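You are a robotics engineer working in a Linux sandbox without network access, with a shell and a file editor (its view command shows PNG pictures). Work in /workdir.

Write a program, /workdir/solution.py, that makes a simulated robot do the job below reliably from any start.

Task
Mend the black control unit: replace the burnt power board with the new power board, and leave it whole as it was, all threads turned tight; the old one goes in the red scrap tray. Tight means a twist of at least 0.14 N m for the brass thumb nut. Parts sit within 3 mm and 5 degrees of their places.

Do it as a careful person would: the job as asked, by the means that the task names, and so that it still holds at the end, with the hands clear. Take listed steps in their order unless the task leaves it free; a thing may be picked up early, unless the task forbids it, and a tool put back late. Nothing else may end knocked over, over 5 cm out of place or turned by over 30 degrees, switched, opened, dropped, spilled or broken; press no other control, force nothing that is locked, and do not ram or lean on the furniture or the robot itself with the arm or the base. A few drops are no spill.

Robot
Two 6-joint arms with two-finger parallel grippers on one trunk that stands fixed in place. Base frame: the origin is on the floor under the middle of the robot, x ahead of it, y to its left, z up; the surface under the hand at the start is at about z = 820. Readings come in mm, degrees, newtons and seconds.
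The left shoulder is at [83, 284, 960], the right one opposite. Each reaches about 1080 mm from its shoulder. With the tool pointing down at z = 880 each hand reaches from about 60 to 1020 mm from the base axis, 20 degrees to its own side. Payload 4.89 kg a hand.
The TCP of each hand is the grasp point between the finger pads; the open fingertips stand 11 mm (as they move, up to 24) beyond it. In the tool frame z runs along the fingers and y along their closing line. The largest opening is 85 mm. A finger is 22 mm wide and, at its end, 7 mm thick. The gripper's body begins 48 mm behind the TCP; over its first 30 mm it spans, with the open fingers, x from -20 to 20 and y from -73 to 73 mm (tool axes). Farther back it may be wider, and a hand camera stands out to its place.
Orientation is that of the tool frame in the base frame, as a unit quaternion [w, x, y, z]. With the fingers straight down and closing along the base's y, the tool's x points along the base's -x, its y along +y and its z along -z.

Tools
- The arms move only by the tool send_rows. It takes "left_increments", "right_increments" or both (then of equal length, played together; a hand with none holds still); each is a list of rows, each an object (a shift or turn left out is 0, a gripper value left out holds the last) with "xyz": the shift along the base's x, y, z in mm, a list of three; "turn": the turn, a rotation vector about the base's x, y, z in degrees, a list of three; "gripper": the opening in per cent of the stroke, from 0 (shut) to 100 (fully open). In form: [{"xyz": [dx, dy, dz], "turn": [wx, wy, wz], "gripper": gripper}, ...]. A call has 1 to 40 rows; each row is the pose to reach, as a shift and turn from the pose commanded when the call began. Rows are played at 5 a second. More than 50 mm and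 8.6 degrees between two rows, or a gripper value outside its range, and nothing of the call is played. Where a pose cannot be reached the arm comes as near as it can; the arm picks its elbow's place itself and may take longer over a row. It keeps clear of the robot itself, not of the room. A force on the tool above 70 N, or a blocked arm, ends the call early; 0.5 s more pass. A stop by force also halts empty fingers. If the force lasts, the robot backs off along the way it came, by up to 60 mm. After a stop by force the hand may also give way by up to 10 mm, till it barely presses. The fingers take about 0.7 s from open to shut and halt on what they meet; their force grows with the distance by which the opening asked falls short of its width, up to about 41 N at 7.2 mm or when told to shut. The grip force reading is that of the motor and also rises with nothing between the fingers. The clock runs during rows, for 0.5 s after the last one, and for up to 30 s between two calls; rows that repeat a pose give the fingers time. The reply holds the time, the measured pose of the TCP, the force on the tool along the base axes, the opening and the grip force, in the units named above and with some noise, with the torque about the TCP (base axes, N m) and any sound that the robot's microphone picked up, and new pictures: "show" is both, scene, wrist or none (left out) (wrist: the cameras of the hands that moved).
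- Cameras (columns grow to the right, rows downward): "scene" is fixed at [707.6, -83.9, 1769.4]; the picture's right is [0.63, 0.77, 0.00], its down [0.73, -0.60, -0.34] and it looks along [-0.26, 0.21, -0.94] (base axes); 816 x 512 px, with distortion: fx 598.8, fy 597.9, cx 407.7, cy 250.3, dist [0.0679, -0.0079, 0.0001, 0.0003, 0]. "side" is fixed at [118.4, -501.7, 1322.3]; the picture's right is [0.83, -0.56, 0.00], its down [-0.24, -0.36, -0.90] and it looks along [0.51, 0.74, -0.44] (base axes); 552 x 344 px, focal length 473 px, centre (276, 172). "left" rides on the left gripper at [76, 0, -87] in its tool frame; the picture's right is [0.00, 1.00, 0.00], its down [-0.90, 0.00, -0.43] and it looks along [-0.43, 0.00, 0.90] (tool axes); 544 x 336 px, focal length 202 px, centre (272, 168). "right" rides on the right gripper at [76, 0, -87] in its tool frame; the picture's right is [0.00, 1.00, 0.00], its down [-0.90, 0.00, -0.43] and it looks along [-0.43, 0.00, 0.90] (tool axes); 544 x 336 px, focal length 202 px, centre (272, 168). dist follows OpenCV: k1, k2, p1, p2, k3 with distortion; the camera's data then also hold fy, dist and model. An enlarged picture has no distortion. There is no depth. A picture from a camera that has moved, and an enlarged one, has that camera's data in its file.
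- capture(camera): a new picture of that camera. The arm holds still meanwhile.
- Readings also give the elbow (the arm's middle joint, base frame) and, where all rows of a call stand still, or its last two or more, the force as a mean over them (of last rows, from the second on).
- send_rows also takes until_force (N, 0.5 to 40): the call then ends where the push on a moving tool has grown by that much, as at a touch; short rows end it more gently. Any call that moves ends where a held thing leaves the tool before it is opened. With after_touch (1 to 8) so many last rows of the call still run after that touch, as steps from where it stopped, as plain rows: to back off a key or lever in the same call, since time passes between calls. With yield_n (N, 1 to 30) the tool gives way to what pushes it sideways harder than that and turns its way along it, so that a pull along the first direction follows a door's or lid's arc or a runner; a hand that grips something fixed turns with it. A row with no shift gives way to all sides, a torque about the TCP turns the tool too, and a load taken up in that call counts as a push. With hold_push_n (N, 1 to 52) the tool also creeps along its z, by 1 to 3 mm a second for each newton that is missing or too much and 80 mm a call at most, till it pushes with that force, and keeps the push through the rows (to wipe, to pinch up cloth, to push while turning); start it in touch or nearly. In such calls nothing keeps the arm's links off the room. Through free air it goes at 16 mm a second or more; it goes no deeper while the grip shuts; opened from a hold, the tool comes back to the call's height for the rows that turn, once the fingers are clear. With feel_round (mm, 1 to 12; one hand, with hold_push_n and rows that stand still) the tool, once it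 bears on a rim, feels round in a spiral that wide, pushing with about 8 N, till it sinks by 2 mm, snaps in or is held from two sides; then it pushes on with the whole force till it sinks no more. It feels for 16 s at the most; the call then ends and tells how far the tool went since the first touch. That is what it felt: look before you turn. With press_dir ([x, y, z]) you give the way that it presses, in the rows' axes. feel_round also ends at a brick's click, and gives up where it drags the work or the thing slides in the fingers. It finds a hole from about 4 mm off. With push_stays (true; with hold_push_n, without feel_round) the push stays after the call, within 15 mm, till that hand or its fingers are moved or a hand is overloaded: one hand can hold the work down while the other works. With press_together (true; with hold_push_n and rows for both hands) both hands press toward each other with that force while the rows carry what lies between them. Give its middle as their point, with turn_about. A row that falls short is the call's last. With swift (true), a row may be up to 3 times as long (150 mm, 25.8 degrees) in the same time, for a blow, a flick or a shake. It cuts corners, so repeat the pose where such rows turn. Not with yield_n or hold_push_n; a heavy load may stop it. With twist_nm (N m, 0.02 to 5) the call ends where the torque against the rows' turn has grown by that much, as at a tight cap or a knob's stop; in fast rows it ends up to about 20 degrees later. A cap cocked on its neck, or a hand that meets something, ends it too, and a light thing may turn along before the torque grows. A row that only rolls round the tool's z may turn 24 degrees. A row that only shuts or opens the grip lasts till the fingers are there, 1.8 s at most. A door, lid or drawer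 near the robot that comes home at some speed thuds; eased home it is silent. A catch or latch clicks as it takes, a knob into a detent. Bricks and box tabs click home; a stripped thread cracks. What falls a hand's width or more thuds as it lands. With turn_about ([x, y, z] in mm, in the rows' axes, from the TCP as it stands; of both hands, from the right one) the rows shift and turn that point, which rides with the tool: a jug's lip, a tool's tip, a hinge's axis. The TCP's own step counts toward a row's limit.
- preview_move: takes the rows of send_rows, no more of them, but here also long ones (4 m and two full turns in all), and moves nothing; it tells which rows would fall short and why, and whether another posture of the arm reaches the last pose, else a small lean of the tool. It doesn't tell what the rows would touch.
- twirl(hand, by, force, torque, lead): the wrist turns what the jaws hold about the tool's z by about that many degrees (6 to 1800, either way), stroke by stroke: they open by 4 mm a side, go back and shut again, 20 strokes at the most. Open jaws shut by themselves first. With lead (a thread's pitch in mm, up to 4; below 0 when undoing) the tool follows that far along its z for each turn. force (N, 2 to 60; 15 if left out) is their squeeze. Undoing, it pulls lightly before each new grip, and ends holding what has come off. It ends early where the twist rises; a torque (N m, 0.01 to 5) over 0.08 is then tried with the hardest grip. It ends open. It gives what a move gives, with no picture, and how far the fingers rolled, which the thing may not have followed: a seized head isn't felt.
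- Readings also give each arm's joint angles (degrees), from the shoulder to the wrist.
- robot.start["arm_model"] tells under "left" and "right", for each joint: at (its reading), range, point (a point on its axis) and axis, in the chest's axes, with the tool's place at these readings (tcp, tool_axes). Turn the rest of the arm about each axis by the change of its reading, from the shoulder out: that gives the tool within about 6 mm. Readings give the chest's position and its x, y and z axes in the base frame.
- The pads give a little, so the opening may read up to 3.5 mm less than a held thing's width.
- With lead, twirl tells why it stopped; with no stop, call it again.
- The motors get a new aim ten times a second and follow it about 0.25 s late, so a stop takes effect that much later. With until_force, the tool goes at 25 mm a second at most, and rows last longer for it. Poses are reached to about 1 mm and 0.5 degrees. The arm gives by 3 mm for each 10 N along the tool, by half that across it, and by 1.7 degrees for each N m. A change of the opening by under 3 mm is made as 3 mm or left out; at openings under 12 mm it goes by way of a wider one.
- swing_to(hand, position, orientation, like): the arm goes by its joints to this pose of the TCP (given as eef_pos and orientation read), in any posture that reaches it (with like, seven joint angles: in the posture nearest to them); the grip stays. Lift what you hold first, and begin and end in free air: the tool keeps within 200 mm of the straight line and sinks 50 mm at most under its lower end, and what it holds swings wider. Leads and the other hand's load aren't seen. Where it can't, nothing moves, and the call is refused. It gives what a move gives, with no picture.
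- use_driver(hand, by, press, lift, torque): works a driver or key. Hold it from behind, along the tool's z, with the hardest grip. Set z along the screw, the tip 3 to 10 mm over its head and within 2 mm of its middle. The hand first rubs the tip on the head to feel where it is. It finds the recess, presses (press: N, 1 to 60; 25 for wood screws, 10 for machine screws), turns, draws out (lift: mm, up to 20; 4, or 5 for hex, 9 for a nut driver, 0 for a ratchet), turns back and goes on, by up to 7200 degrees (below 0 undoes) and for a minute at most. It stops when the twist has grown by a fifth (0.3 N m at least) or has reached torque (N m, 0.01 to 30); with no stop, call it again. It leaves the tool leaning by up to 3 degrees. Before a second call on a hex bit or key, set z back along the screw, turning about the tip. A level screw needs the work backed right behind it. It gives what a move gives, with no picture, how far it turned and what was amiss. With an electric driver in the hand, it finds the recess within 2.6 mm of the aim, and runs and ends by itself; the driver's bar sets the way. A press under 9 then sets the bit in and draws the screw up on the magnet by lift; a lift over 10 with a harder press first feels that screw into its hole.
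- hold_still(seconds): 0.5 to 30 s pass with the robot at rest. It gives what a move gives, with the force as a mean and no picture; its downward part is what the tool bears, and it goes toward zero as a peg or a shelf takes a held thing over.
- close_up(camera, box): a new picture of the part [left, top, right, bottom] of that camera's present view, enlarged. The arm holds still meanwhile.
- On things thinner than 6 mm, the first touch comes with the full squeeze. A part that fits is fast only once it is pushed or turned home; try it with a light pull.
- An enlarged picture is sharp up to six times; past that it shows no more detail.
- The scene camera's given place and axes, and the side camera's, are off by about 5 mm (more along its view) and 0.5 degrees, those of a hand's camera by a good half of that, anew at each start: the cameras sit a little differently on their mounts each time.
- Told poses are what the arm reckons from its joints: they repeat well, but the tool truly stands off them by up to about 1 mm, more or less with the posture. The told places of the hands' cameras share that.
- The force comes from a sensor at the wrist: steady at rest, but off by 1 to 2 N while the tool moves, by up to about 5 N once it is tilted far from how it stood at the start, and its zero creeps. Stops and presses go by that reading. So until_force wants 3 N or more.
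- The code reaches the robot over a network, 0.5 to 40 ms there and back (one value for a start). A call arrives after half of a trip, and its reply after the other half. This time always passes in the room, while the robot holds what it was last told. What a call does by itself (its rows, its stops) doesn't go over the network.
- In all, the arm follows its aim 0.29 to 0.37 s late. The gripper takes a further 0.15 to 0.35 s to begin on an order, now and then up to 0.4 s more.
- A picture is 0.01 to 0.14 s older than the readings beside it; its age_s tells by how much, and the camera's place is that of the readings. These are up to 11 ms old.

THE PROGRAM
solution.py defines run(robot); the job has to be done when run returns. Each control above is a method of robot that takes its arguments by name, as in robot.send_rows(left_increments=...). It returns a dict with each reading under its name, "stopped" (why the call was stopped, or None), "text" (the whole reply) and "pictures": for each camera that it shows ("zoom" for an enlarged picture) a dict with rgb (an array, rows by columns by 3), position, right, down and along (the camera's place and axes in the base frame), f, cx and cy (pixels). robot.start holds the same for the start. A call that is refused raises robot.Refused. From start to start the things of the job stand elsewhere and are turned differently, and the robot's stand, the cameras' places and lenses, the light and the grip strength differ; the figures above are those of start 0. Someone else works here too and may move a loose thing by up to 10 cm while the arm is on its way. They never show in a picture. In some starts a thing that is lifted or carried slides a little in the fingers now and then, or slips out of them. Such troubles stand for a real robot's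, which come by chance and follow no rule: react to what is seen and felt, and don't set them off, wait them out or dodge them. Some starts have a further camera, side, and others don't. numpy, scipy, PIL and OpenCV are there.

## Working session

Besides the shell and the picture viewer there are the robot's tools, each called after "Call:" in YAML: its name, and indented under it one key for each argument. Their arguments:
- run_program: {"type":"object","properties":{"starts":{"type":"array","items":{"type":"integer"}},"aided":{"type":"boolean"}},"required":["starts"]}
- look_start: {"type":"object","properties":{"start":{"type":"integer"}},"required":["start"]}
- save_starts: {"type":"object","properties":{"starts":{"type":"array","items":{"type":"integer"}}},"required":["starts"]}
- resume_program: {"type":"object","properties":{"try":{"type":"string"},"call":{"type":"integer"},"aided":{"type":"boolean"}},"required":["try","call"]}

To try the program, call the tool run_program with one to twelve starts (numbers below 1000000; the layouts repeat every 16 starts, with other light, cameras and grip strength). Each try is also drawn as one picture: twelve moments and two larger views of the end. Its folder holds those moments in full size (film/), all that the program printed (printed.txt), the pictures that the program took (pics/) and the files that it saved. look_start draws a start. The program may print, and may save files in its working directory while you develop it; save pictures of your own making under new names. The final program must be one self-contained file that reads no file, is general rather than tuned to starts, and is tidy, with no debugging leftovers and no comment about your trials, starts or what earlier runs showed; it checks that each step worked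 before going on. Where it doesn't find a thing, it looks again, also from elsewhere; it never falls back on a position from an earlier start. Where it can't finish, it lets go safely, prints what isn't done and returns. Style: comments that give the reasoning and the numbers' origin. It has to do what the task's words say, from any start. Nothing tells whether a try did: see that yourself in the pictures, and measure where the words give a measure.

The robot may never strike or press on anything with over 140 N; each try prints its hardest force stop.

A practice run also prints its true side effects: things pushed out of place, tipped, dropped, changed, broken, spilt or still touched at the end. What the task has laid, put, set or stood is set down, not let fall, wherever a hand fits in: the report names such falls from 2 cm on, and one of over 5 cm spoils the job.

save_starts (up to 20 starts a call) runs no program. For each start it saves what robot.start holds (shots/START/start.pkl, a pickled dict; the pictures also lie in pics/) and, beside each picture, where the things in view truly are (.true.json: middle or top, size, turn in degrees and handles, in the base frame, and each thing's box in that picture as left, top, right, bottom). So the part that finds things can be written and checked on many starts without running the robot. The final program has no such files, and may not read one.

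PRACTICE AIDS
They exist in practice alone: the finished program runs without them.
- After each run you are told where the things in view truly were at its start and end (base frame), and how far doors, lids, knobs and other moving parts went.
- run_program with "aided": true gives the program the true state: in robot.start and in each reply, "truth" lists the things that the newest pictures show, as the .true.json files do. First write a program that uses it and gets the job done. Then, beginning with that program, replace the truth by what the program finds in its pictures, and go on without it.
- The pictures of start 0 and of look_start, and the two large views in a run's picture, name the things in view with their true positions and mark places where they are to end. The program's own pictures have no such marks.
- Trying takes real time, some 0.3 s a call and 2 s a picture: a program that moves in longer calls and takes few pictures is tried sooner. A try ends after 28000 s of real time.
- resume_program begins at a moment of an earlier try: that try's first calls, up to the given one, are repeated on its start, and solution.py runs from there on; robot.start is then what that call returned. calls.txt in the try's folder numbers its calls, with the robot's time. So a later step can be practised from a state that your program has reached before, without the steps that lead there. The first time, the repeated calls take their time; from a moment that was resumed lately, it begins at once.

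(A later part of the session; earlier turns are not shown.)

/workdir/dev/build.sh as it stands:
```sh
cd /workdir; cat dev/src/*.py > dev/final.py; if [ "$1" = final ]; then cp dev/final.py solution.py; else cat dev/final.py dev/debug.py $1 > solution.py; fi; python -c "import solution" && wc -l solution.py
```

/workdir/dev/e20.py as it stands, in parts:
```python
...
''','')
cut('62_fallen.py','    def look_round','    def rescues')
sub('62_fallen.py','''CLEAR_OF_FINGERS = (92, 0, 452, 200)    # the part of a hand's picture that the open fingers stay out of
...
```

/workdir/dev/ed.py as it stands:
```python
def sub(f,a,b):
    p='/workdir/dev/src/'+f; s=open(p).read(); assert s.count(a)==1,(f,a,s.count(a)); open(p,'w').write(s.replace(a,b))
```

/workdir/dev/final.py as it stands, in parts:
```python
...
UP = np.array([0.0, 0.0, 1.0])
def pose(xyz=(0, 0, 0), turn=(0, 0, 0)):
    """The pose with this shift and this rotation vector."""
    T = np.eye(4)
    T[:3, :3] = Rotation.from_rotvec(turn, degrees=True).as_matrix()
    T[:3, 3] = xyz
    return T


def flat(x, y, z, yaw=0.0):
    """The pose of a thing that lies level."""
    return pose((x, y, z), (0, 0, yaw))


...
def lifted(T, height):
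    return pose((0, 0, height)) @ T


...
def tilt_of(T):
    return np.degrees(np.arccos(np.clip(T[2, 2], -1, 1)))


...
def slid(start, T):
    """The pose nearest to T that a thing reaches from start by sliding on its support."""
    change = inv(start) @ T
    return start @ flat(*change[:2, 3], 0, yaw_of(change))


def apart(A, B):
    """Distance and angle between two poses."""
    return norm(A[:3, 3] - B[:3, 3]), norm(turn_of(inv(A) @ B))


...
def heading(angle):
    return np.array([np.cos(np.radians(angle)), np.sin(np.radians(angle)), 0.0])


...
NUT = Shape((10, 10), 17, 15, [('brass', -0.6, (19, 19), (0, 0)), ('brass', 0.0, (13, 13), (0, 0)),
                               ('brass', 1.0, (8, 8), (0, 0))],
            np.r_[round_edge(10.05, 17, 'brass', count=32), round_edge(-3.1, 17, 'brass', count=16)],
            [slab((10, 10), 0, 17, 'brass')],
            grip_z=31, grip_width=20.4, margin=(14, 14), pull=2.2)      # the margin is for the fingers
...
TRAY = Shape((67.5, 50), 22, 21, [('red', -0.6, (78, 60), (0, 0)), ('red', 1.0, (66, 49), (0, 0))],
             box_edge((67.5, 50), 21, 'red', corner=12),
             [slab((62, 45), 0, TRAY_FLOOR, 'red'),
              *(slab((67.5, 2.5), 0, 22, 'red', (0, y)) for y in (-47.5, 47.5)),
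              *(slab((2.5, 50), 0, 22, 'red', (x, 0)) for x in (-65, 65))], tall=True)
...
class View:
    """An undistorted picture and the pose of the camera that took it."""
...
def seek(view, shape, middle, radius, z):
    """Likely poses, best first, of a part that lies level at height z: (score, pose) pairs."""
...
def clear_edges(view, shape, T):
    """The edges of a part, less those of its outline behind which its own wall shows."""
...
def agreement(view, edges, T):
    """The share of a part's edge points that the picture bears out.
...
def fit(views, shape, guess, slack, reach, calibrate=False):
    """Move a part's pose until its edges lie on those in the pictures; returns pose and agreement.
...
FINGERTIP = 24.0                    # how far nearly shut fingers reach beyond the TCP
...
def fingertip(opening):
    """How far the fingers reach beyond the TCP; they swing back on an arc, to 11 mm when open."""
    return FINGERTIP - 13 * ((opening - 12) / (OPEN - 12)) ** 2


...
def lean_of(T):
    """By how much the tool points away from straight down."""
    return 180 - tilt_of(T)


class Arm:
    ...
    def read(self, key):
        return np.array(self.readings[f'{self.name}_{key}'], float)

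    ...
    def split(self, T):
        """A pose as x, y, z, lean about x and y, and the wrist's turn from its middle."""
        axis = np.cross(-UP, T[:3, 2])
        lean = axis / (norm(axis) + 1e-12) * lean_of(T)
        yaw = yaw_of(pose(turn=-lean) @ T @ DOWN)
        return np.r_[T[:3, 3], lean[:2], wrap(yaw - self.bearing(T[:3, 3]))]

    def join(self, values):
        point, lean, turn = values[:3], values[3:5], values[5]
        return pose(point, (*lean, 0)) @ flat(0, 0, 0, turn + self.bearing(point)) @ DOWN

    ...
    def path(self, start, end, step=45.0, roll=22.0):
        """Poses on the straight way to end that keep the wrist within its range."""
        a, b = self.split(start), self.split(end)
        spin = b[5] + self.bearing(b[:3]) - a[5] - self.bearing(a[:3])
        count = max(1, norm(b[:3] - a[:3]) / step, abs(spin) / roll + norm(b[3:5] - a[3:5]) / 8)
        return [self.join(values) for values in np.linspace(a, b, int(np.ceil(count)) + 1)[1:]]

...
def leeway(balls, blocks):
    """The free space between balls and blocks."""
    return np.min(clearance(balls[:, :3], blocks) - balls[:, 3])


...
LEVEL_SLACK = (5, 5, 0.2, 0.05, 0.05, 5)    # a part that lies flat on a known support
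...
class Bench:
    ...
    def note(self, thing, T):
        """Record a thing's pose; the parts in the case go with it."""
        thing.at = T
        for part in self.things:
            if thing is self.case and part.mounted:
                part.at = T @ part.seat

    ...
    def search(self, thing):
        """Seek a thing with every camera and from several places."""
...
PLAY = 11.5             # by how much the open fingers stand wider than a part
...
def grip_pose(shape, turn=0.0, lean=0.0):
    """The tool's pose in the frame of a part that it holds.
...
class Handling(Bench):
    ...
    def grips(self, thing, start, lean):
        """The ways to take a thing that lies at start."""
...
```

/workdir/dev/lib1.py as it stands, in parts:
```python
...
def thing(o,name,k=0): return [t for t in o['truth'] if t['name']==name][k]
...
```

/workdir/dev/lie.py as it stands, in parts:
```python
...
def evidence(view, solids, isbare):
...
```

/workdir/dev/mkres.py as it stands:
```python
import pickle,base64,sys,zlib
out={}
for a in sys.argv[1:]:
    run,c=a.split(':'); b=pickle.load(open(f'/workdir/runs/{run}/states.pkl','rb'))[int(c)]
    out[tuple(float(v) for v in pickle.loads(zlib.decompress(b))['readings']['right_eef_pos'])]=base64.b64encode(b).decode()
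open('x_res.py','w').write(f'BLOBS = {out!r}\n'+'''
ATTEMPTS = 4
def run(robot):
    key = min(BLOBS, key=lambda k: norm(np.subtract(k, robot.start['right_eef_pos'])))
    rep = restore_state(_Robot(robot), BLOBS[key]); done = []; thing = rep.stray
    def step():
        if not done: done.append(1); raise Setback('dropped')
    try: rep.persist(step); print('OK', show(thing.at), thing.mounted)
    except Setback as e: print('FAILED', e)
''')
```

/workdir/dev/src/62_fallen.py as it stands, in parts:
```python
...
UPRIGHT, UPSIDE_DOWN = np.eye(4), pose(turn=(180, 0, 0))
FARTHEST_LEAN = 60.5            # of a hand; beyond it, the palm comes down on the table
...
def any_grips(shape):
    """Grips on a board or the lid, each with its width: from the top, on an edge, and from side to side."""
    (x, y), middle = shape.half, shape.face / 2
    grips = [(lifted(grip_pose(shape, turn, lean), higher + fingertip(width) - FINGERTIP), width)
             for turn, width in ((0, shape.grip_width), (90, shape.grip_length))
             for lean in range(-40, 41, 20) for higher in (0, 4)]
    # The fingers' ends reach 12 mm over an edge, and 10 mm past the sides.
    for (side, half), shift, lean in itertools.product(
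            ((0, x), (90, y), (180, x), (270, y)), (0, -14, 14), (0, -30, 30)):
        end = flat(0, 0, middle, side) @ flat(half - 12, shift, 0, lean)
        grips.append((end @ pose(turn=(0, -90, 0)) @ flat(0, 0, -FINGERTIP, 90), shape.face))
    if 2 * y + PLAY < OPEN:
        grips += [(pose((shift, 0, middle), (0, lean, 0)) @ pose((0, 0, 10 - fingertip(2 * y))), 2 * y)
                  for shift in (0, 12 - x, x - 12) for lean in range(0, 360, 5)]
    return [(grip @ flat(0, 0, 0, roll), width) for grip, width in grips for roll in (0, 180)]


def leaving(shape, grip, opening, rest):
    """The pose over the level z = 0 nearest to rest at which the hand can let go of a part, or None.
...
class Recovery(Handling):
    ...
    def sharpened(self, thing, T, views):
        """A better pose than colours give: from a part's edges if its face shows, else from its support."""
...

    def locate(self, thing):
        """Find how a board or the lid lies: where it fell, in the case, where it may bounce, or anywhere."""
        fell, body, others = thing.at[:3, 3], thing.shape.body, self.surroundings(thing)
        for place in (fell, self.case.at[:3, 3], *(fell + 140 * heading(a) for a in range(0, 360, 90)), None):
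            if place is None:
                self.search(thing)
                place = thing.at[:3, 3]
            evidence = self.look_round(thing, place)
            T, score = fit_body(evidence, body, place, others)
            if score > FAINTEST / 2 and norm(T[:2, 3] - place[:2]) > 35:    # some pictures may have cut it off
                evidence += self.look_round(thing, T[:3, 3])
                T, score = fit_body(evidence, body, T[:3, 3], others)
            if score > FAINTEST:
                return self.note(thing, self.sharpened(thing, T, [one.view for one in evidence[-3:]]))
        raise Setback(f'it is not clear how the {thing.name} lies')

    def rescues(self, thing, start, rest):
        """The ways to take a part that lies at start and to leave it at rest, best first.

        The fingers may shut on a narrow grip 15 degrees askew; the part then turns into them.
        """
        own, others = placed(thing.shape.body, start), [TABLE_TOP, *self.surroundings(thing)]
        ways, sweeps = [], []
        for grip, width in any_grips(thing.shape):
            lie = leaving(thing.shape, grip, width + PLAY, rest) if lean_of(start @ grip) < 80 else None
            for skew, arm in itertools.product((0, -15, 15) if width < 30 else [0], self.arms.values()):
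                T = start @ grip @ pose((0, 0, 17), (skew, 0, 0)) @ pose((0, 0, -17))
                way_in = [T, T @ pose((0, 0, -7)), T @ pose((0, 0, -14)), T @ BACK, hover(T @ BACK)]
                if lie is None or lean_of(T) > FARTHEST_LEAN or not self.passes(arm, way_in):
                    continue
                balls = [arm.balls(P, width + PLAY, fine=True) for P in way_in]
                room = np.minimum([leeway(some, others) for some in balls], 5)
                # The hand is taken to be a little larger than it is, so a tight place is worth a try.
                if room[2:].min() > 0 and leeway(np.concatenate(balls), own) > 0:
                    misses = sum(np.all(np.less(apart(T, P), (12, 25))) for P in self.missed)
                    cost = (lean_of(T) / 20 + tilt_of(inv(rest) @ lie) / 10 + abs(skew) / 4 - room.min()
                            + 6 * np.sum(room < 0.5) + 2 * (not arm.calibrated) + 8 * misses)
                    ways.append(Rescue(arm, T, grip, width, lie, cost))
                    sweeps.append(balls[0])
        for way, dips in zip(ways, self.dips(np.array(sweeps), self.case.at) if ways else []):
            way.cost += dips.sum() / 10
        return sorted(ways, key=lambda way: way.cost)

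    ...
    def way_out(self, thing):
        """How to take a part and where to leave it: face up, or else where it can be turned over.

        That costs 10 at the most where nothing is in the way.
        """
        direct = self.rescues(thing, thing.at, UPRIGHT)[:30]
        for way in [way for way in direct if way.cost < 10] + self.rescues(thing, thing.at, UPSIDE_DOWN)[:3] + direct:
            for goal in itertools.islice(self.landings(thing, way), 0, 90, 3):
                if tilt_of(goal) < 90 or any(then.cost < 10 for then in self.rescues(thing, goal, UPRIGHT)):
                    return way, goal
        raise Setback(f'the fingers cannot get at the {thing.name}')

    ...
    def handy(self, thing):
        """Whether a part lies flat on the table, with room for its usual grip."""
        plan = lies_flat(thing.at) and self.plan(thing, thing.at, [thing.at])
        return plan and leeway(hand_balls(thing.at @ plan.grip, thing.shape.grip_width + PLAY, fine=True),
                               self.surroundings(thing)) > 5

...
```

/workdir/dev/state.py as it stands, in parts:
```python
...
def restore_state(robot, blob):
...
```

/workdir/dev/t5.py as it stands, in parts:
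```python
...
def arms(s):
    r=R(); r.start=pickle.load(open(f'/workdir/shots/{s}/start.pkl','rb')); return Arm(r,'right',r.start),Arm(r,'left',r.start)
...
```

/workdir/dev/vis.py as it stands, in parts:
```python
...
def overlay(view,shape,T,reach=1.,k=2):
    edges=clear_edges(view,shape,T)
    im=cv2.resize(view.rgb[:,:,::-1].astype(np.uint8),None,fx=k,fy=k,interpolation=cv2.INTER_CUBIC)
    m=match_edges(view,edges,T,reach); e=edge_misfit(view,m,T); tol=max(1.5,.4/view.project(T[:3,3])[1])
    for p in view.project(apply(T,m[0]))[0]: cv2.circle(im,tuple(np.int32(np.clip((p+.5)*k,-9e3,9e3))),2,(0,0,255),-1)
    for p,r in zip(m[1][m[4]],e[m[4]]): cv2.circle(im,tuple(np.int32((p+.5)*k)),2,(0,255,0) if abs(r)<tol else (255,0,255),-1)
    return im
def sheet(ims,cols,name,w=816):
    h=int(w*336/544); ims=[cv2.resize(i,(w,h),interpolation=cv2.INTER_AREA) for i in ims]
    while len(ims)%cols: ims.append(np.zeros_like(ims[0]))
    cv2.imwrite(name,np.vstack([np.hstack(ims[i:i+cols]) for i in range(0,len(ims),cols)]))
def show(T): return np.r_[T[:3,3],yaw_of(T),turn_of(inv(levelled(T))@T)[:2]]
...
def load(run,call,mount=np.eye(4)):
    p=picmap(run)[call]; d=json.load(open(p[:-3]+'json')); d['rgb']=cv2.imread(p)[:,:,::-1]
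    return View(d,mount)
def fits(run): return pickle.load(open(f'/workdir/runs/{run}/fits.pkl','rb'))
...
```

View /workdir/dev/a.png

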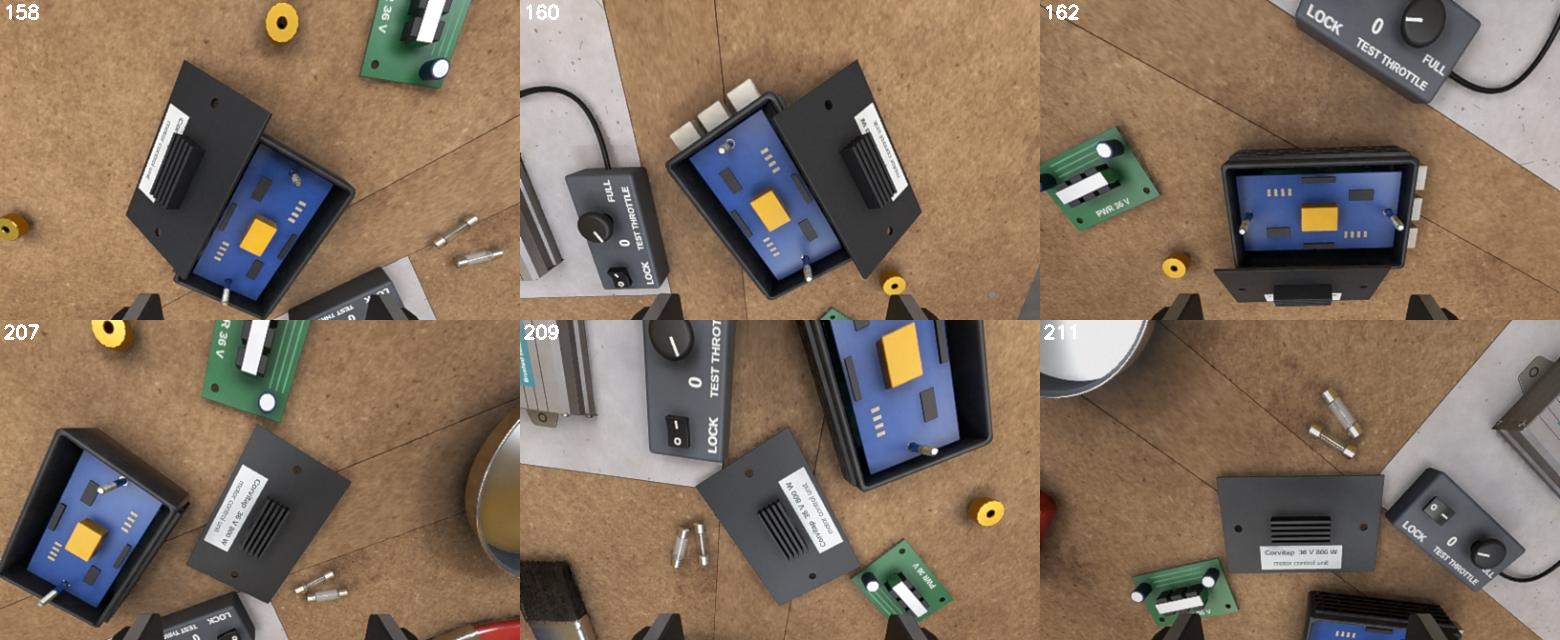

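```bash
cd /workdir/dev; cp -r src src_v31a; cat > e21.py <<'E'
from ed import sub
sub('62_fallen.py', '''    grips = [(lifted(grip_pose(shape, turn, lean), higher + fingertip(width) - FINGERTIP), width)
             for turn, width in ((0, shape.grip_width), (90, shape.grip_length))
             for lean in range(-40, 41, 20) for higher in (0, 4)]
''', '''    grips = []
    for (turn, width), lean, shift, higher in itertools.product(
            ((0, shape.grip_width), (90, shape.grip_length)), range(-40, 41, 20), (0, -4, 4), (0, 4)):
        offset = shift * heading(turn) + UP * (higher + fingertip(width) - FINGERTIP)
        grips.append((pose(offset) @ grip_pose(shape, turn, lean), width))
''')
sub('62_fallen.py', '''        The fingers may shut on a narrow grip 15 degrees askew; the part then turns into them.
''', '''        The fingers may shut on a narrow grip 15 degrees askew, and on an edge 30 degrees;
        the part then turns into them.
''')
sub('62_fallen.py', '''            lie = leaving(thing.shape, grip, width + PLAY, rest) if lean_of(start @ grip) < 80 else None
            for skew, arm in itertools.product((0, -15, 15) if width < 30 else [0], self.arms.values()):
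''', '''            skews = (0, -15, 15, -30, 30)[:5 if width < 10 else 3 if width < 30 else 1]
            if lean_of(start @ grip) > FARTHEST_LEAN + max(skews):
                continue
            lie = leaving(thing.shape, grip, width + PLAY, rest)
            for skew, arm in itertools.product(skews, self.arms.values()):
''')
sub('62_fallen.py', '''                room = np.minimum([leeway(some, others) for some in balls], 5)
''', '''                room = np.minimum([leeway(some, others) for some in balls], 5)
                play = min(leeway(np.concatenate(balls), own), 2.5)
''')
sub('62_fallen.py', '''room[2:].min() > 0 and leeway(np.concatenate(balls), own) > 0:''', '''room[2:].min() > 0 and play > 0:''')
sub('62_fallen.py', '''                            + 6 * np.sum(room < 0.5) + 2 * (not arm.calibrated) + 8 * misses)''',
 '''                            + 3 * (2.5 - play) + 6 * np.sum(room < 0.5) + 2 * (not arm.calibrated) + 8 * misses)''')
sub('62_fallen.py', '''                return self.note(thing, self.sharpened(thing, T, [one.view for one in evidence[-3:]]))
''', '''                views = [one.view for one in evidence[-3:]]
                self.check_neighbours(thing, T, views)
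                return self.note(thing, self.sharpened(thing, T, views))
''')
sub('62_fallen.py', '''    def locate(self, thing):
''', '''    def check_neighbours(self, thing, T, views):
        """Note anew where the things round a part at T stand, for its fall may have pushed them."""
        for other in self.things:
            if not (other is thing or other.mounted or other.shape is NUT) and apart(other.at, T)[0] < 150:
                now, score = fit(views, other.shape, other.at, LEVEL_SLACK, 10)
                if score > 0.4:
                    self.note(other, slid(other.at, now))

    def locate(self, thing):
''')
sub('62_fallen.py', '''        for way in [way for way in direct if way.cost < 10] + self.rescues(thing, thing.at, UPSIDE_DOWN)[:3] + direct:
''', '''        easy = [way for way in direct if way.cost < 10]
        for way in easy + self.rescues(thing, thing.at, UPSIDE_DOWN)[:3] + direct:
''')
E
python e21.py
cat > t41.py <<'E'
import glob,pickle,sys,time,base64,re
for f in sorted(glob.glob('/workdir/dev/src/*.py')): exec(compile(open(f).read(),f,'exec'))
import pickle as _pk; _n={}
exec(open('/workdir/dev/state.py').read())
np.set_printoptions(precision=1,suppress=True,linewidth=170)
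class R:
    class Refused(Exception): pass
def cases(pattern):
    for d in sorted(glob.glob(f'/workdir/runs/{pattern}')):
        c=None
        for l in open(d+'/log.txt'):
            if l.startswith('STATE'): c=int(l.split()[1])
            if c and l.startswith('      locate '):
                v=np.array(re.search(r'\[(.*)\]',l).group(1).split(),float)
                yield d.split('/')[-1],c,flat(*v[:4])@pose(turn=(*v[4:6],0)); c=None
def job(a):
    run,c,T=a; rep=restore_state(R(),base64.b64encode(pickle.load(open(f'/workdir/runs/{run}/states.pkl','rb'))[c]))
    th=rep.stray; th.at=T; t=time.time(); rel=(inv(rep.case.at)@T)
    head=f'{run[9:]}:{c} {th.name[:5]} tilt {tilt_of(T):.0f} rel {rel[:3,3]}'
    if rep.handy(th): return head+' handy'
    try:
        way,goal=rep.way_out(th)
        return f'{head} -> {way.arm.name[0]} w{way.width:.0f} lean {lean_of(way.at):.0f} skew {apart(way.at,T@way.grip)[1]:.0f} cost {way.cost:.1f} | goal tilt {tilt_of(goal):.0f} lean {lean_of(goal@way.grip):.0f} {time.time()-t:.0f}s'
    except Setback as e: return f'{head} NONE {time.time()-t:.0f}s'
if __name__=='__main__':
    import multiprocessing as mp
    print('\n'.join(mp.Pool(2).map(job,list(cases(sys.argv[1])))))
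E
time python t41.py '039_start*'
```

```text
1:155 lid tilt 38 rel [-78.   64.   23.1] -> r w48 lean 2 skew 0 cost -4.9 | goal tilt 0 lean 40 5s
1:192 lid tilt 22 rel [108.1   9.6  13.8] -> r w48 lean 2 skew 0 cost -4.9 | goal tilt 0 lean 20 4s
1:281 logic tilt 179 rel [-36.7 113.2  14.2] -> r w60 lean 50 skew 0 cost 20.4 | goal tilt 70 lean 60 163s
1:328 logic tilt 0 rel [17.  87.5  0. ] -> r w26 lean 0 skew 0 cost -5.0 | goal tilt 0 lean 0 12s
1:371 burnt tilt 175 rel [-301.4  -67.7   23.1] -> r w58 lean 60 skew 0 cost 4.6 | goal tilt 60 lean 60 4s
1:447 new p tilt 53 rel [62.6 61.8 22.3] -> r w42 lean 13 skew 0 cost -4.3 | goal tilt 0 lean 40 4s
1:490 new p tilt 0 rel [-107.6   18.3    0. ] -> r w42 lean 0 skew 0 cost -5.0 | goal tilt 0 lean 0 9s
1:527 new p tilt 176 rel [  10.8 -165.9   23.5] -> r w58 lean 25 skew 0 cost 6.5 | goal tilt 180 lean 25 13s
1:595 new p tilt 0 rel [-55.   77.3   0. ] -> r w42 lean 0 skew 0 cost -5.0 | goal tilt 0 lean 0 7s
11:156 lid tilt 38 rel [19.7 64.8 23. ] -> r w48 lean 2 skew 0 cost -4.9 | goal tilt 0 lean 40 5s
11:193 lid tilt 13 rel [-43.6  96.   14.2] -> r w20 lean 9 skew 0 cost -4.6 | goal tilt 0 lean 20 6s
11:266 logic tilt 0 rel [15.4 81.9  0. ] -> r w26 lean 0 skew 0 cost -5.0 | goal tilt 0 lean 0 12s
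11:309 logic tilt 12 rel [-125.2  -27.7   10.4] -> r w26 lean 10 skew 0 cost -4.5 | goal tilt 0 lean 20 12s
11:352 burnt tilt 0 rel [-195.3  -13.    22.6] -> r w19 lean 0 skew 0 cost -5.0 | goal tilt 0 lean 0 10s
11:416 new p tilt 0 rel [ 39.2 -94.9   0. ] handy
11:444 new p tilt 180 rel [-14.6 127.5  24.6] -> r w58 lean 55 skew 0 cost 4.3 | goal tilt 65 lean 60 5s
11:491 new p tilt 0 rel [-120.3  -10.8    0. ] -> r w42 lean 0 skew 0 cost -5.0 | goal tilt 0 lean 0 12s
11:558 new p tilt 0 rel [-70.5 -91.    0. ] handy
2:153 lid tilt 0 rel [ 36.6 -99.3   0. ] handy
2:222 lid tilt 22 rel [ 23.1 -26.4  47.1] -> r w48 lean 3 skew 0 cost -4.9 | goal tilt 0 lean 20 4s
2:287 logic tilt 39 rel [-32.2  65.2  22.1] -> r w26 lean 3 skew 0 cost -4.9 | goal tilt 0 lean 40 11s
2:405 logic tilt 32 rel [-3.8  9.7 57.6] -> r w26 lean 9 skew 0 cost -4.6 | goal tilt 0 lean 40 11s
2:441 burnt tilt 161 rel [-64.2 157.4  25.9] -> r w58 lean 19 skew 0 cost 7.4 | goal tilt 180 lean 0 7s
5:151 lid tilt 0 rel [-6.3 93.3  0. ] handy
5:179 lid tilt 0 rel [ 15.5 -92.6   0. ] handy
5:238 logic tilt 35 rel [ 0.6 34.8 42.1] -> r w26 lean 5 skew 0 cost -4.7 | goal tilt 0 lean 40 10s
5:275 logic tilt 0 rel [10.  85.6  0. ] -> r w26 lean 0 skew 0 cost -5.0 | goal tilt 0 lean 0 15s
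5:312 burnt tilt 0 rel [-174.1   63.9    4.5] -> r w19 lean 0 skew 0 cost -5.0 | goal tilt 0 lean 0 8s
5:372 new p tilt 10 rel [-0.4  4.   9.6] -> r w42 lean 30 skew 0 cost 0.3 | goal tilt 0 lean 20 9s
5:433 new p tilt 0 rel [-32.1 -41.8  44.6] -> r w19 lean 0 skew 0 cost -5.0 | goal tilt 0 lean 0 9s
5:469 new p tilt 0 rel [57.4 39.5 44.5] -> r w19 lean 0 skew 0 cost -5.0 | goal tilt 0 lean 0 10s
5:505 new p tilt 10 rel [-3.6  0.1 10.2] -> r w19 lean 6 skew 15 cost -0.2 | goal tilt 0 lean 0 10s
7:159 lid tilt 180 rel [  9.  141.8  19. ] -> r w6 lean 60 skew 30 cost 35.4 | goal tilt 30 lean 60 1s
8:156 lid tilt 38 rel [-13.3 -64.2  23. ] -> r w48 lean 2 skew 0 cost -4.9 | goal tilt 0 lean 40 4s
8:199 lid tilt 0 rel [-81.1 102.3   0. ] handy
8:257 logic tilt 179 rel [  -8.7 -114.2   13.9] -> l w60 lean 50 skew 0 cost 102.1 | goal tilt 70 lean 60 187s
8:319 logic tilt 0 rel [  3.8 -37.9  44.7] -> r w18 lean 0 skew 0 cost -5.0 | goal tilt 0 lean 0 9s
8:355 burnt tilt 176 rel [-375.6   66.7   26.4] -> r w58 lean 60 skew 0 cost 4.6 | goal tilt 60 lean 60 5s
8:427 new p tilt 2 rel [ 14.2 -79.3   1.5] -> r w42 lean 2 skew 0 cost -4.9 | goal tilt 0 lean 0 7s
8:488 new p tilt 16 rel [-2.  10.4 14.7] -> r w19 lean 16 skew 0 cost -1.6 | goal tilt 0 lean 0 6s
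8:525 new p tilt 17 rel [-9.6  5.4 17. ] -> r w19 lean 3 skew 0 cost -4.8 | goal tilt 0 lean 20 4s
8:562 new p tilt 179 rel [-146.7   12.1   22.3] -> r w58 lean 50 skew 0 cost 8.7 | goal tilt 70 lean 60 5s
real	6m28.973s
user	10m9.782s
sys	0m1.058s
```

```bash
cd /workdir/dev; cat > e22.py <<'E'
from ed import sub
sub('62_fallen.py', '''    # The fingers' ends reach 12 mm over an edge, and 10 mm past the sides.
''', '''    # The fingers' ends reach 12 mm over an edge.
''')
sub('62_fallen.py', '''        grips += [(pose((shift, 0, middle), (0, lean, 0)) @ pose((0, 0, 10 - fingertip(2 * y))), 2 * y)
''', '''        past = min(10, shape.height - 10)   # the sides; any further, and a leaning finger meets the table
        grips += [(pose((shift, 0, middle), (0, lean, 0)) @ pose((0, 0, past - fingertip(2 * y))), 2 * y)
''')
E
python e22.py; sed -i "s/list(cases(sys.argv\[1\]))/[c for c in cases(sys.argv[1]) if tilt_of(c[2])>float(sys.argv[2])]/" t41.py; time python t41.py '039_start*' 90; awk 'length>112 {print FILENAME": "FNR}' src/*.py
```

```text
1:281 logic tilt 179 rel [-36.7 113.2  14.2] -> r w60 lean 10 skew 0 cost -4.5 | goal tilt 180 lean 10 6s
1:371 burnt tilt 175 rel [-301.4  -67.7   23.1] -> r w58 lean 60 skew 0 cost 4.6 | goal tilt 60 lean 60 4s
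1:527 new p tilt 176 rel [  10.8 -165.9   23.5] -> r w58 lean 25 skew 0 cost 6.5 | goal tilt 180 lean 25 12s
11:444 new p tilt 180 rel [-14.6 127.5  24.6] -> r w58 lean 55 skew 0 cost 4.3 | goal tilt 65 lean 60 5s
2:441 burnt tilt 161 rel [-64.2 157.4  25.9] -> r w58 lean 19 skew 0 cost 7.4 | goal tilt 180 lean 0 7s
7:159 lid tilt 180 rel [  9.  141.8  19. ] -> r w6 lean 60 skew 30 cost 35.4 | goal tilt 30 lean 60 1s
8:257 logic tilt 179 rel [  -8.7 -114.2   13.9] -> r w60 lean 1 skew 0 cost -5.0 | goal tilt 180 lean 0 8s
8:355 burnt tilt 176 rel [-375.6   66.7   26.4] -> r w58 lean 60 skew 0 cost 4.6 | goal tilt 60 lean 60 6s
8:562 new p tilt 179 rel [-146.7   12.1   22.3] -> r w58 lean 50 skew 0 cost 8.7 | goal tilt 70 lean 60 5s
real	0m31.738s
user	0m54.893s
sys	0m0.423s
```

```bash
cd /workdir/dev; cat >> debug.py <<'E'
E
python mkres.py 039_start7:159 039_start8:257 039_start2:441 039_start1:595; sh build.sh "dev/state.py dev/x_res.py"
```

```text
2410 solution.py
```

Call:
resume_program:
  try: "039_start7"
  call: 159

```text
start 7: the program ran to its end; ended at 437 s after 31 calls; force stops 0; side effects: none; picture: runs/040_start7/film.png
truly, at the start (base frame, mm): control unit case middle [694.0, -164.0, 850.0], turned -108.0 degrees; new power board middle [598.0, -33.0, 831.0], turned -126.0 degrees; control unit lid middle [696.0, -158.0, 870.0], turned -108.0 degrees; brass thumb nut middle [711.0, -108.0, 875.0], turned -108.0 degrees; brass thumb nut middle [680.0, -207.0, 875.0], turned -108.0 degrees; ctl scrap top [482.0, 52.0, 824.0], turned -54.0 degrees; steel parts dish middle [608.0, 184.0, 841.0], turned -45.0 degrees; red scrap tray middle [482.0, 52.0, 831.0], turned -54.0 degrees; clear glass fuse middle [751.0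, 46.0, 825.0], turned -33.0 degrees; smoky glass fuse middle [770.0, 79.0, 825.0], turned -59.0 degrees; soft paint brush middle [750.0, 255.0, 828.0], turned -37.0 degrees; power lock switch middle [830.0, 8.0, 853.0], turned to -13.0 degrees (shut -13.0, open 13.0); throttle knob middle [865.0, -26.0, 860.0], turned to 0.0 degrees (shut 0.0, open 230.0)
truly, at the end (base frame, mm): control unit case middle [692.0, -164.0, 850.0], turned -108.0 degrees; new power board middle [598.0, -33.0, 831.0], turned -126.0 degrees; control unit lid middle [829.0, -334.0, 829.0], turned 89.0 degrees; blue logic board middle [694.0, -158.0, 854.0], turned -108.0 degrees; brass thumb nut middle [748.0, -42.0, 828.0], turned -131.0 degrees; brass thumb nut middle [640.0, -273.0, 828.0], turned -132.0 degrees; burnt power board middle [694.0, -158.0, 835.0], turned -108.0 degrees; ctl scrap top [482.0, 52.0, 824.0], turned -54.0 degrees; throttle knob middle [865.0, -26.0, 860.0], turned to 0.0 degrees (shut 0.0, open 230.0); throttle lead middle [940.0, -53.0, 827.0]; test throttle box middle [852.0, -18.0, 834.0], turned -45.0 degrees; blue spade socket middle [1046.0, -91.0, 826.0], turned 45.0 degrees; power lock switch middle [830.0, 8.0, 853.0], turned to -13.0 degrees (shut -13.0, open 13.0); spare blue output wire middle [1001.0, -40.0, 828.0]; yellow spade socket middle [1067.0, -70.0, 826.0], turned 45.0 degrees; spare yellow output wire middle [1022.0, -19.0, 828.0]
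truly, parts that move: power lock switch turns from -13 (shut) to 13 (open) degrees: -13 at the start, -13 to -13 on the way, -13 at the end; throttle knob turns from 0 (shut) to 230 (open) degrees: 0 at the start, 0 to 0 on the way, 0 at the end
Trying again: dropped.
OK [ 828.86 -333.73  820.     89.1     0.      0.  ] False
```

```bash
cd /workdir; cut -c1-190 runs/040_start7/log.txt | sed 's/  */ /g' | sed -n 5,30p
```

```text
164 t351.1 r circle.travel.move n12 [ 727.9 -176.1 970.2 0.1 0.3 -120.2] e [0. 0.1 0.2] 0.39 F [ 0.6 -0.1 -0.2] Mz -0.02 w 85.2 
 body [161, 163, 165] q 8083 [ 824.89 -207.94 839.6 87.9 176.22 0.07] tilt 176
166 t367.4 r circle.travel.move n7 [ 825. -207.5 969.8 -0.1 -0. 0.3] e [ 0.1 0.4 -0.2] 0.32 F [ 0.1 -0.3 0. ] Mz -0.02 w 85.2 
168 t370.5 r circle.travel.move n7 [ 825. -208.1 970.3 0.1 -0.1 120.1] e [ 0.1 -0.2 0.3] 0.17 F [1. 0.2 0.4] Mz 0.0 w 85.2 
170 t374.3 r circle.travel.move n12 [ 825.1 -208. 970.6 -0. -0. -119.9] e [ 0.2 -0.1 0.6] 0.14 F [ 0.2 -1.1 0.6] Mz -0.01 w 85.2 
 body [161, 163, 165, 167, 169, 171] q 9772 [ 825.54 -208.58 840.1 88.64 179.79 0. ] tilt 180
 fit 167 g.locate.check_neighbours CASE q 0.36 [ 692.91 -157.21 819.95 -107.63 0.01 -0. ] d [ 0.09 -0.37 -0.05 0.13 0.01 -0. ]
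 locate lid [ 825.54 -208.58 839.21 88.64 179.79 0. ] tilt 180 sits False
 way_out lid right w 6 lean 60 skew 30 cost 33.2 goal [ 829. -329.17] tilt 30 lean 60
172 t394.5 r shift.travel.move n14 [ 837.1 -305.6 956.3 59.5 -1.9 0.1] e [-0.1 0.4 0.4] 0.31 F [ 0.1 2.4 -0.8] Mz 0.0 w 18.0 
173 t399.6 r lay_flat.shift.feel n22 [ 837.6 -305.8 858.3 59.3 -1.8 0. ] e [ 0.4 0.2 -0.2] 0.35 F [ 0.1 2.9 -0.6] Mz 0.02 w 18.0 
174 t402.3 r lay_flat.shift.feel n10 [ 837.9 -285.2 846.9 59.5 -1.8 -1.5] e [ 0.2 -1.6 1.6] 0.27 F [0.7 2.5 0.4] Mz 0.02 w 17.6 stopped in row 10 (right hand): the force on the tool 
175 t403.9 r lay_flat.shift.set_fingers n2 [ 837.9 -285.1 848.5 60.1 -1.7 -1.5] e [0. 0.1 1.6] 0.68 F [-0.2 2.7 2.6] Mz 0.05 w 6.4 
176 t405.8 r shift.lift.draw n6 [ 838.3 -285.3 854. 60.1 -1.7 -1.5] e [ 0.4 -0.1 1.1] 0.68 F [-0.1 3.8 2.3] Mz 0.0 w 5.6 
177 t407.6 r shift.lift.move n6 [ 838. -285.3 882.7 59.9 -1.7 -1.5] e [ 0.1 -0.1 -0.2] 0.43 F [-0.1 2.1 0.3] Mz -0.07 w 3.6 
178 t409.1 r lift.rise.move n4 [ 838. -285.4 955.5 59.3 -1.8 -1.5] e [ 0.1 -0.2 -0.2] 0.16 F [ 0.2 2. -1.8] Mz 0.03 w 2.8 
179 t410.6 r lay_flat.shift.move n4 [ 837.7 -284. 1041.6 59.3 -1.8 -1.6] e [-0. -0.4 -0.1] 0.35 F [ 0.2 2.4 -1.4] Mz -0.01 w 2.8 
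180 t414.7 r lay_flat.shift.move n17 [ 843.6 -264.3 1042. -59.9 0.1 -1.5] e [ 0.6 -0.3 0.3] 0.19 F [ 0.4 -0.9 -0.6] Mz -0.09 w 2.8 
181 t423.2 r shift.drop_off.feel n39 [ 842.9 -263.8 886. -60.7 -0. -1.6] e [-0.1 0.2 0.4] 0.67 F [0.4 0.2 2.7] Mz -0.05 w 3.2 
182 t424.7 r lay_flat.shift.set_fingers n2 [ 842.9 -264. 885.1 -59.7 0.1 -1.6] e [-0.1 -0. -0.5] 0.28 F [ 0.5 -0.8 -0.2] Mz -0.07 w 18.0 
183 t426.4 r recover.lay_flat.shift n5 [ 842.6 -241.6 898.2 -59.9 0.2 -3.1] e [-0.4 -0.1 -0.4] 0.27 F [ 1.4 -0.6 0.5] Mz -0.19 w 18.0 
184 t427.8 r shift.rise.move n4 [ 842.6 -241.5 956.4 -59.8 0.1 -3.2] e [-0.4 -0. -0.6] 0.19 F [ 0.1 -0.6 -0.1] Mz -0.07 w 18.0 
185 t430.3 r circle.travel.move n9 [ 828.8 -330.1 970. 0. 0. 0.3] e [-0.1 -0.6 0. ] 0.27 F [0.4 0.9 0.5] Mz 0.0 w 85.2 
187 t433.2 r circle.travel.move n7 [ 829. -330. 969.8 -0. 0.2 120.1] e [ 0.1 -0.5 -0.2] 0.17 F [0. 0. 0.2] Mz 0.01 w 85.2 
189 t437.3 r circle.travel.move n12 [ 829.1 -329.9 970.1 -0.1 0.2 -119.7] e [ 0.2 -0.4 0.1] 0.32 F [0.6 0.5 0.4] Mz 0.0 w 85.2 
 body [186, 188, 190] q 14578 [ 829.1 -333.23 821.34 88.75 2.59 0.65] tilt 3
```

Call:
resume_program:
  try: "039_start2"
  call: 441

```text
start 2: the program ran to its end; ended at 1056 s after 36 calls; force stops 0; side effects: none; picture: runs/041_start2/film.png
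truly, at the start (base frame, mm): control unit case middle [562.0, -63.0, 850.0], turned 23.0 degrees; new power board middle [420.0, -5.0, 831.0], turned -144.0 degrees; control unit lid middle [556.0, -65.0, 870.0], turned 23.0 degrees; brass thumb nut middle [509.0, -86.0, 875.0], turned 23.0 degrees; brass thumb nut middle [604.0, -45.0, 875.0], turned 23.0 degrees; ctl scrap top [502.0, 99.0, 824.0], turned -45.0 degrees; steel parts dish middle [608.0, 184.0, 841.0], turned -45.0 degrees; red scrap tray middle [502.0, 99.0, 831.0], turned -45.0 degrees; soft paint brush middle [750.0, 255.0, 828.0], turned -37.0 degrees
truly, at the end (base frame, mm): control unit case middle [562.0, -61.0, 850.0], turned 23.0 degrees; new power board middle [419.0, -6.0, 831.0], turned -143.0 degrees; control unit lid middle [786.0, -149.0, 829.0], turned 15.0 degrees; blue logic board middle [732.0, -45.0, 827.0], turned 31.0 degrees; brass thumb nut middle [646.0, -269.0, 828.0], turned -16.0 degrees; brass thumb nut middle [636.0, 67.0, 828.0], turned 13.0 degrees; burnt power board middle [432.0, 53.0, 834.0], turned -40.0 degrees; ctl scrap top [504.0, 101.0, 824.0], turned -43.0 degrees; red scrap tray middle [504.0, 101.0, 831.0], turned -43.0 degrees; steel parts dish middle [608.0, 184.0, 841.0], turned -45.0 degrees; clear glass fuse middle [751.0, 46.0, 825.0], turned -33.0 degrees; smoky glass fuse middle [770.0, 79.0, 825.0], turned -59.0 degrees; soft paint brush middle [750.0, 255.0, 828.0], turned -37.0 degrees; power lock switch middle [830.0, 8.0, 853.0], turned to -13.0 degrees (shut -13.0, open 13.0); test throttle box middle [852.0, -18.0, 834.0], turned -45.0 degrees; throttle knob middle [865.0, -26.0, 860.0], turned to 0.0 degrees (shut 0.0, open 230.0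)
truly, parts that move: power lock switch turns from -13 (shut) to 13 (open) degrees: -13 at the start, -13 to -13 on the way, -13 at the end; throttle knob turns from 0 (shut) to 230 (open) degrees: 0 at the start, 0 to 0 on the way, 0 at the end
Trying again: dropped.
Trying again: something was in the way of the fingers at the burnt power board.
Trying again: something was in the way of the fingers at the burnt power board.
FAILED something was in the way of the fingers at the burnt power board
```

```bash
cd /workdir; cut -c1-200 runs/041_start2/log.txt | sed 's/  */ /g' | grep -v "circle.travel\|rise\|set_fingers"
```

```text
STEP 441 step
SETBACK 441 dropped
 body [443, 445, 447] q 3835 [ 436.46 55.83 845.71 146.85 -161.43 -0.77] tilt 161
 fit 443 g.locate.check_neighbours TRAY q 0.00 [495.69 92.8 819.78 133.43 0.01 -0. ] d [-3.12 0.1 -0.22 -1.53 0.01 -0. ]
 fit 443 g.locate.check_neighbours POWER q 0.64 [ 420.44 -5.81 820.04 -143.59 -0. 0.02] d [-7.19 1.87 0.04 0.05 -0. 0.02]
 locate burnt power board [ 436.46 55.83 845.71 146.85 -161.43 -0.77] tilt 161 sits False
 way_out burnt power board right w 58 lean 19 skew 0 cost 7.3 goal [ 634. -168.] tilt 180 lean 5
448 t958.7 r shift.travel.move n14 [441.3 64.5 932.2 -16.4 8.3 108.8] e [ 0.2 -0.7 0.2] 0.32 F [ 0.5 -0.6 -1. ] Mz -0.03 w 69.2 
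449 t962.1 r lay_flat.shift.feel n14 [441.5 64.5 877.2 -16.4 8.3 108.8] e [ 0.4 -0.7 0.3] 0.32 F [ 0.7 -0.2 -0.2] Mz -0.02 w 69.2 
450 t963.3 r lay_flat.shift.feel n10 [440.2 62.6 870.7 -16.4 8.3 108.8] e [ 2.9 4.8 18.5] 0.32 F [ 0.4 -0.5 -0.3] Mz -0.03 w 69.2 stopped in row 4 (right hand): the force on the tool changed 
SETBACK 450 something was in the way of the fingers at the burnt power board
452 t966.0 r recover.lay_flat.shift n5 [444. 69.8 895.5 -16.4 8.3 108.5] e [ 0.1 -0.1 0.1] 0.0 F [ 0.3 -0.5 -0.8] Mz -0.02 w 69.2 
 body [455, 457, 459] q 3538 [435.95 55.94 846.33 -32.27 160.48 0.46] tilt 160
 fit 455 g.locate.check_neighbours TRAY q 0.00 [497.58 91.12 819.87 135.31 -0. -0. ] d [-5.64 -0.04 -0.13 0.35 -0. -0. ]
 fit 455 g.locate.check_neighbours POWER q 0.62 [ 420.46 -5.88 820.16 -143.6 -0. 0.01] d [ 0.02 0.06 0.16 -0.01 -0. 0.01]
 locate burnt power board [435.95 55.94 845.2 -32.27 160.48 0.46] tilt 160 sits False
 way_out burnt power board right w 58 lean 21 skew 0 cost 8.8 goal [ 634. -168.] tilt 180 lean 5
460 t1001.6 r shift.travel.move n14 [470.8 47.5 931.5 -12.8 16.3 111.1] e [ 0.2 0.5 -0.5] 0.22 F [ 0. -0.3 -1.1] Mz 0.01 w 69.2 
461 t1005.0 r lay_flat.shift.feel n14 [471.2 46.6 874.8 -12.7 16.3 111.1] e [ 0.6 -0.4 -0.1] 0.13 F [-0.2 -0.4 -0.9] Mz 0.01 w 69.2 
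462 t1007.5 r lay_flat.shift.feel n10 [465.1 42.3 854.2 -12.7 16.3 111.1] e [1.8 1. 3.6] 0.13 F [ 0.5 -1. -0.1] Mz -0.04 w 69.2 stopped in row 10 (right hand): the force on the tool change 
SETBACK 462 something was in the way of the fingers at the burnt power board
464 t1010.2 r recover.lay_flat.shift n5 [472. 47.9 878.7 -12.7 16.3 111.1] e [-0.4 -0.1 0.2] 0.0 F [-0.2 -1. -1.1] Mz -0.02 w 69.2 
 body [467, 469, 471] q 3160 [434.7 55.97 845.84 -34.91 155.36 -0.83] tilt 155
 fit 467 g.locate.check_neighbours TRAY q 0.00 [497.5 91.34 819.89 136.34 -0. 0. ] d [-5.43 -0.14 -0.11 1.38 -0. 0. ]
 fit 467 g.locate.check_neighbours POWER q 0.63 [ 420.41 -5.9 820.06 -143.57 -0. 0.01] d [ 0.05 -0. 0.06 0.03 -0. 0.01]
 locate burnt power board [434.7 55.97 845.67 -34.91 155.36 -0.83] tilt 155 sits False
 way_out burnt power board right w 58 lean 27 skew 0 cost 9.0 goal [ 634. -168.] tilt 180 lean 15
472 t1046.2 r shift.travel.move n7 [472.7 45.7 931.6 -12.2 24.4 -74.9] e [-0.3 0.4 -0.4] 0.23 F [-0.5 -0.8 -1.2] Mz -0.02 w 69.2 
473 t1049.6 r lay_flat.shift.feel n14 [472.9 45.7 876.2 -12.2 24.4 -74.9] e [-0.1 0.4 -0.1] 0.23 F [-0.3 -0.5 -1.1] Mz 0.01 w 69.2 
474 t1052.0 r lay_flat.shift.feel n10 [464. 40.6 857.7 -12.1 24.4 -74.9] e [1.5 0.7 4.5] 0.22 F [-0.2 -0.6 -1. ] Mz 0.0 w 69.2 stopped in row 9 (right hand): the force on the tool changed 
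SETBACK 474 something was in the way of the fingers at the burnt power board
476 t1054.7 r recover.lay_flat.shift n5 [475.2 46.4 880.5 -12.1 24.4 -74.7] e [ 0.5 0.5 -0.3] 0.0 F [-0.4 -0.9 -1.5] Mz -0.02 w 69.2 
```

```bash
cd /workdir/dev; cat > t42.py <<'E'
exec(open('/workdir/dev/vis.py').read())
f=[f for f in fits('041_start2') if f['shape']=='TRAY'][0]
print(show(f['guess']), f['calls'])
vs=[load('039_start2',c,f['mount']) for c in f['calls']]
sheet([overlay(v,TRAY,f['T'],k=1) for v in vs]+[overlay(v,TRAY,flat(502,99,820,135),k=1) for v in vs],3,'a.png',520)
for reach in (6,10,14):
  for sl in (LEVEL_SLACK,(10,10,.2,.05,.05,5)):
    T,q=fit(vs,TRAY,f['guess'],sl,reach); print(reach,show(T),q)
print([agreement(v,clear_edges(v,TRAY,flat(502,99,820,135)),flat(502,99,820,135)) for v in vs])
E
python t42.py
```

```text
[493.56  95.08 820.   134.96   0.     0.  ] [443, 445, 447]
6 [496.17  93.02 819.8  133.41   0.    -0.  ] 0.010101010101010102
6 [495.82  92.63 819.82 133.18   0.    -0.  ] 0.0
10 [495.83  92.67 819.8  133.33   0.    -0.  ] 0.010101010101010102
10 [495.81  92.63 819.83 133.12   0.    -0.  ] 0.0
14 [496.92  91.76 819.74 135.38   0.     0.  ] 0.0
14 [496.88  91.76 819.72 135.33   0.     0.  ] 0.0
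[np.float64(0.0), np.float64(0.0), np.float64(0.0)]
```

View /workdir/dev/a.png

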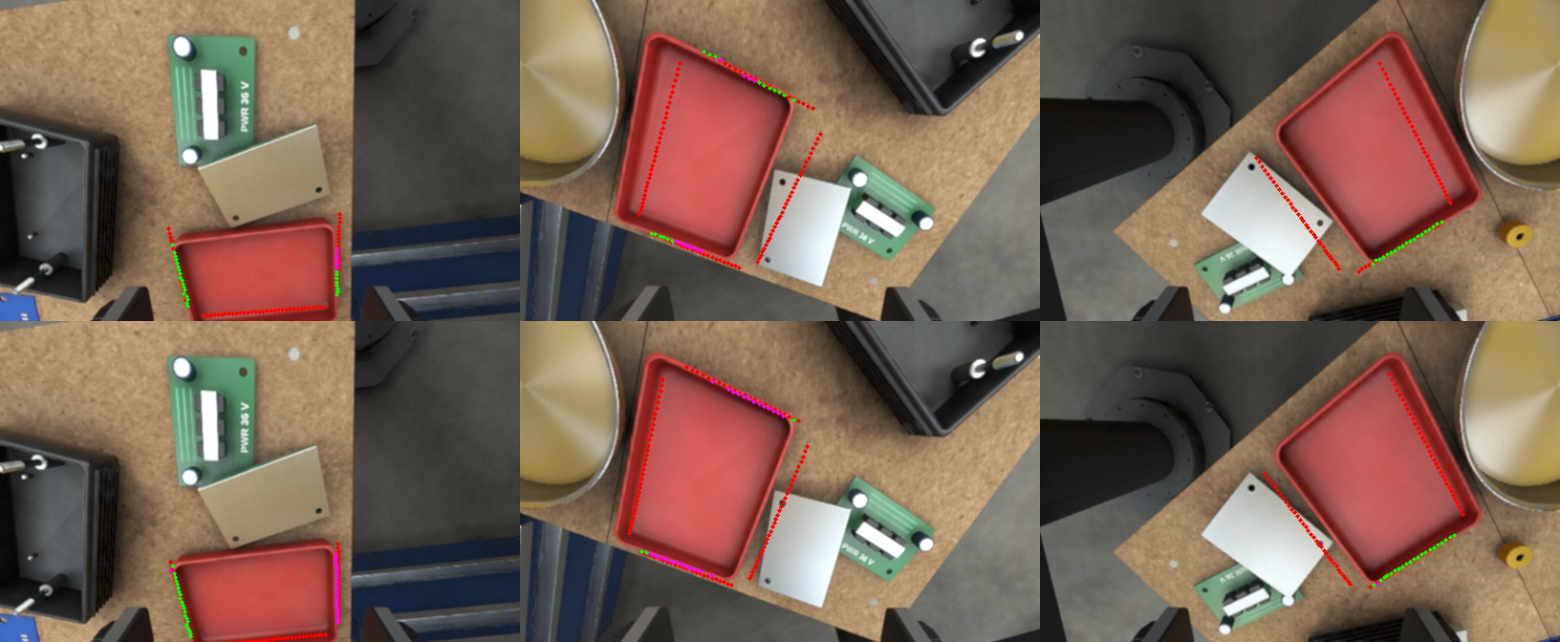

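```bash
cd /workdir; grep -h "TRAY" runs/032_start2/log.txt runs/039_start2/log.txt runs/030_start210/log.txt runs/039_start5/log.txt | cut -c1-150 | sed 's/  */ /g'; grep -o "red scrap tray middle [^;]*" runs/03[29]_start2/*.txt | head; ls shots | head -30 | tr '\n' ' '; python - <<'E'
import json,glob
for p in glob.glob('/workdir/shots/2/pics/*scene.true.json'):
    for t in json.load(open(p)):
        if 'tray' in str(t) or 'scrap' in str(t): print(t)
E
```

```text
 fit 7 search.sight.confirm TRAY q 1.00 [493.56 95.08 820.23 134.96 0.01 -0.02] d [-1.05 -0.44 0.23 -1.04 0.01 -0.02]
 fit 7 search.sight.confirm TRAY q 1.00 [493.56 95.08 820.23 134.96 0.01 -0.02] d [-1.05 -0.44 0.23 -1.04 0.01 -0.02]
 fit 7 search.sight.confirm TRAY q 1.00 [411.51 4.93 820.68 135.6 0.09 0.06] d [ 1.68 -1.76 0.68 -0.4 0.09 0.06]
 fit 335 scrap.find.confirm TRAY q 1.00 [412.79 6.14 819.93 135.25 -0. 0. ] d [-0.07 -1.76 -0.07 -0.35 -0. 0. ]
 fit 356 scrap.find.confirm TRAY q 1.00 [412.68 5.9 819.84 135.26 -0. 0. ] d [-0.09 0.25 -0.16 0.01 -0. 0. ]
0 1 10 11 12 13 14 15 2 3 4 5 6 7 8 9 grep: runs/030_start210/log.txt: No such file or directory
```

```bash
cd /workdir/dev; ls ../runs/041_start2/pics | head -40 | tr '\n' ' '; cat > t42.py <<'E'
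exec(open('/workdir/dev/vis.py').read())
f=[f for f in fits('041_start2') if f['shape']=='TRAY'][0]
ps=sorted(glob.glob('/workdir/runs/041_start2/pics/*_zoom.png'),key=lambda p:int(os.path.basename(p).split('_')[0]))
def ld(p):
    d=json.load(open(p[:-3]+'json')); d['rgb']=cv2.imread(p)[:,:,::-1]; return View(d,f['mount'])
for some in (ps[-9:-6],ps[-3:]):
  vs=[ld(p) for p in some]
  for g in ((502,99),(510,107),(515,112)):
    T,q=fit(vs,TRAY,flat(*g,820,135),LEVEL_SLACK,10); print(show(T),q)
  print([(round(float(s),2),show(T)[[0,1,3]]) for v in vs for s,T in seek(v,TRAY,(500,100),40,820)[:1]])
E
python t42.py
```

```text
494_zoom.json 494_zoom.png 496_zoom.json 496_zoom.png 498_zoom.json 498_zoom.png 506_zoom.json 506_zoom.png 508_zoom.json 508_zoom.png 511_zoom.json 511_zoom.png 519_zoom.json 519_zoom.png 521_zoom.json 521_zoom.png 523_zoom.json 523_zoom.png [509.64 104.56 819.86 135.53  -0.     0.  ] 0.16666666666666666
[511.25 106.17 820.11 135.47  -0.01   0.01] 0.31313131313131315
[513.03 108.02 819.8  135.47   0.    -0.  ] 0.16666666666666666
[(0.9, array([503.5, 100.5, -48. ])), (0.9, array([512.5, 106.5, 136. ])), (0.91, array([512.5, 106.5, 136. ]))]
[506.39 101.51 819.71 134.98  -0.    -0.01] 0.42693602693602695
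[507.6  101.93 820.12 136.47  -0.01   0.  ] 0.36231884057971014
[519.07 113.95 819.91 136.29  -0.     0.  ] 0.10321969696969698
[(0.78, array([497.5,  94.5, 136. ])), (0.9, array([506.5, 103.5, 136. ])), (0.9, array([506.5, 103.5, 136. ]))]
```

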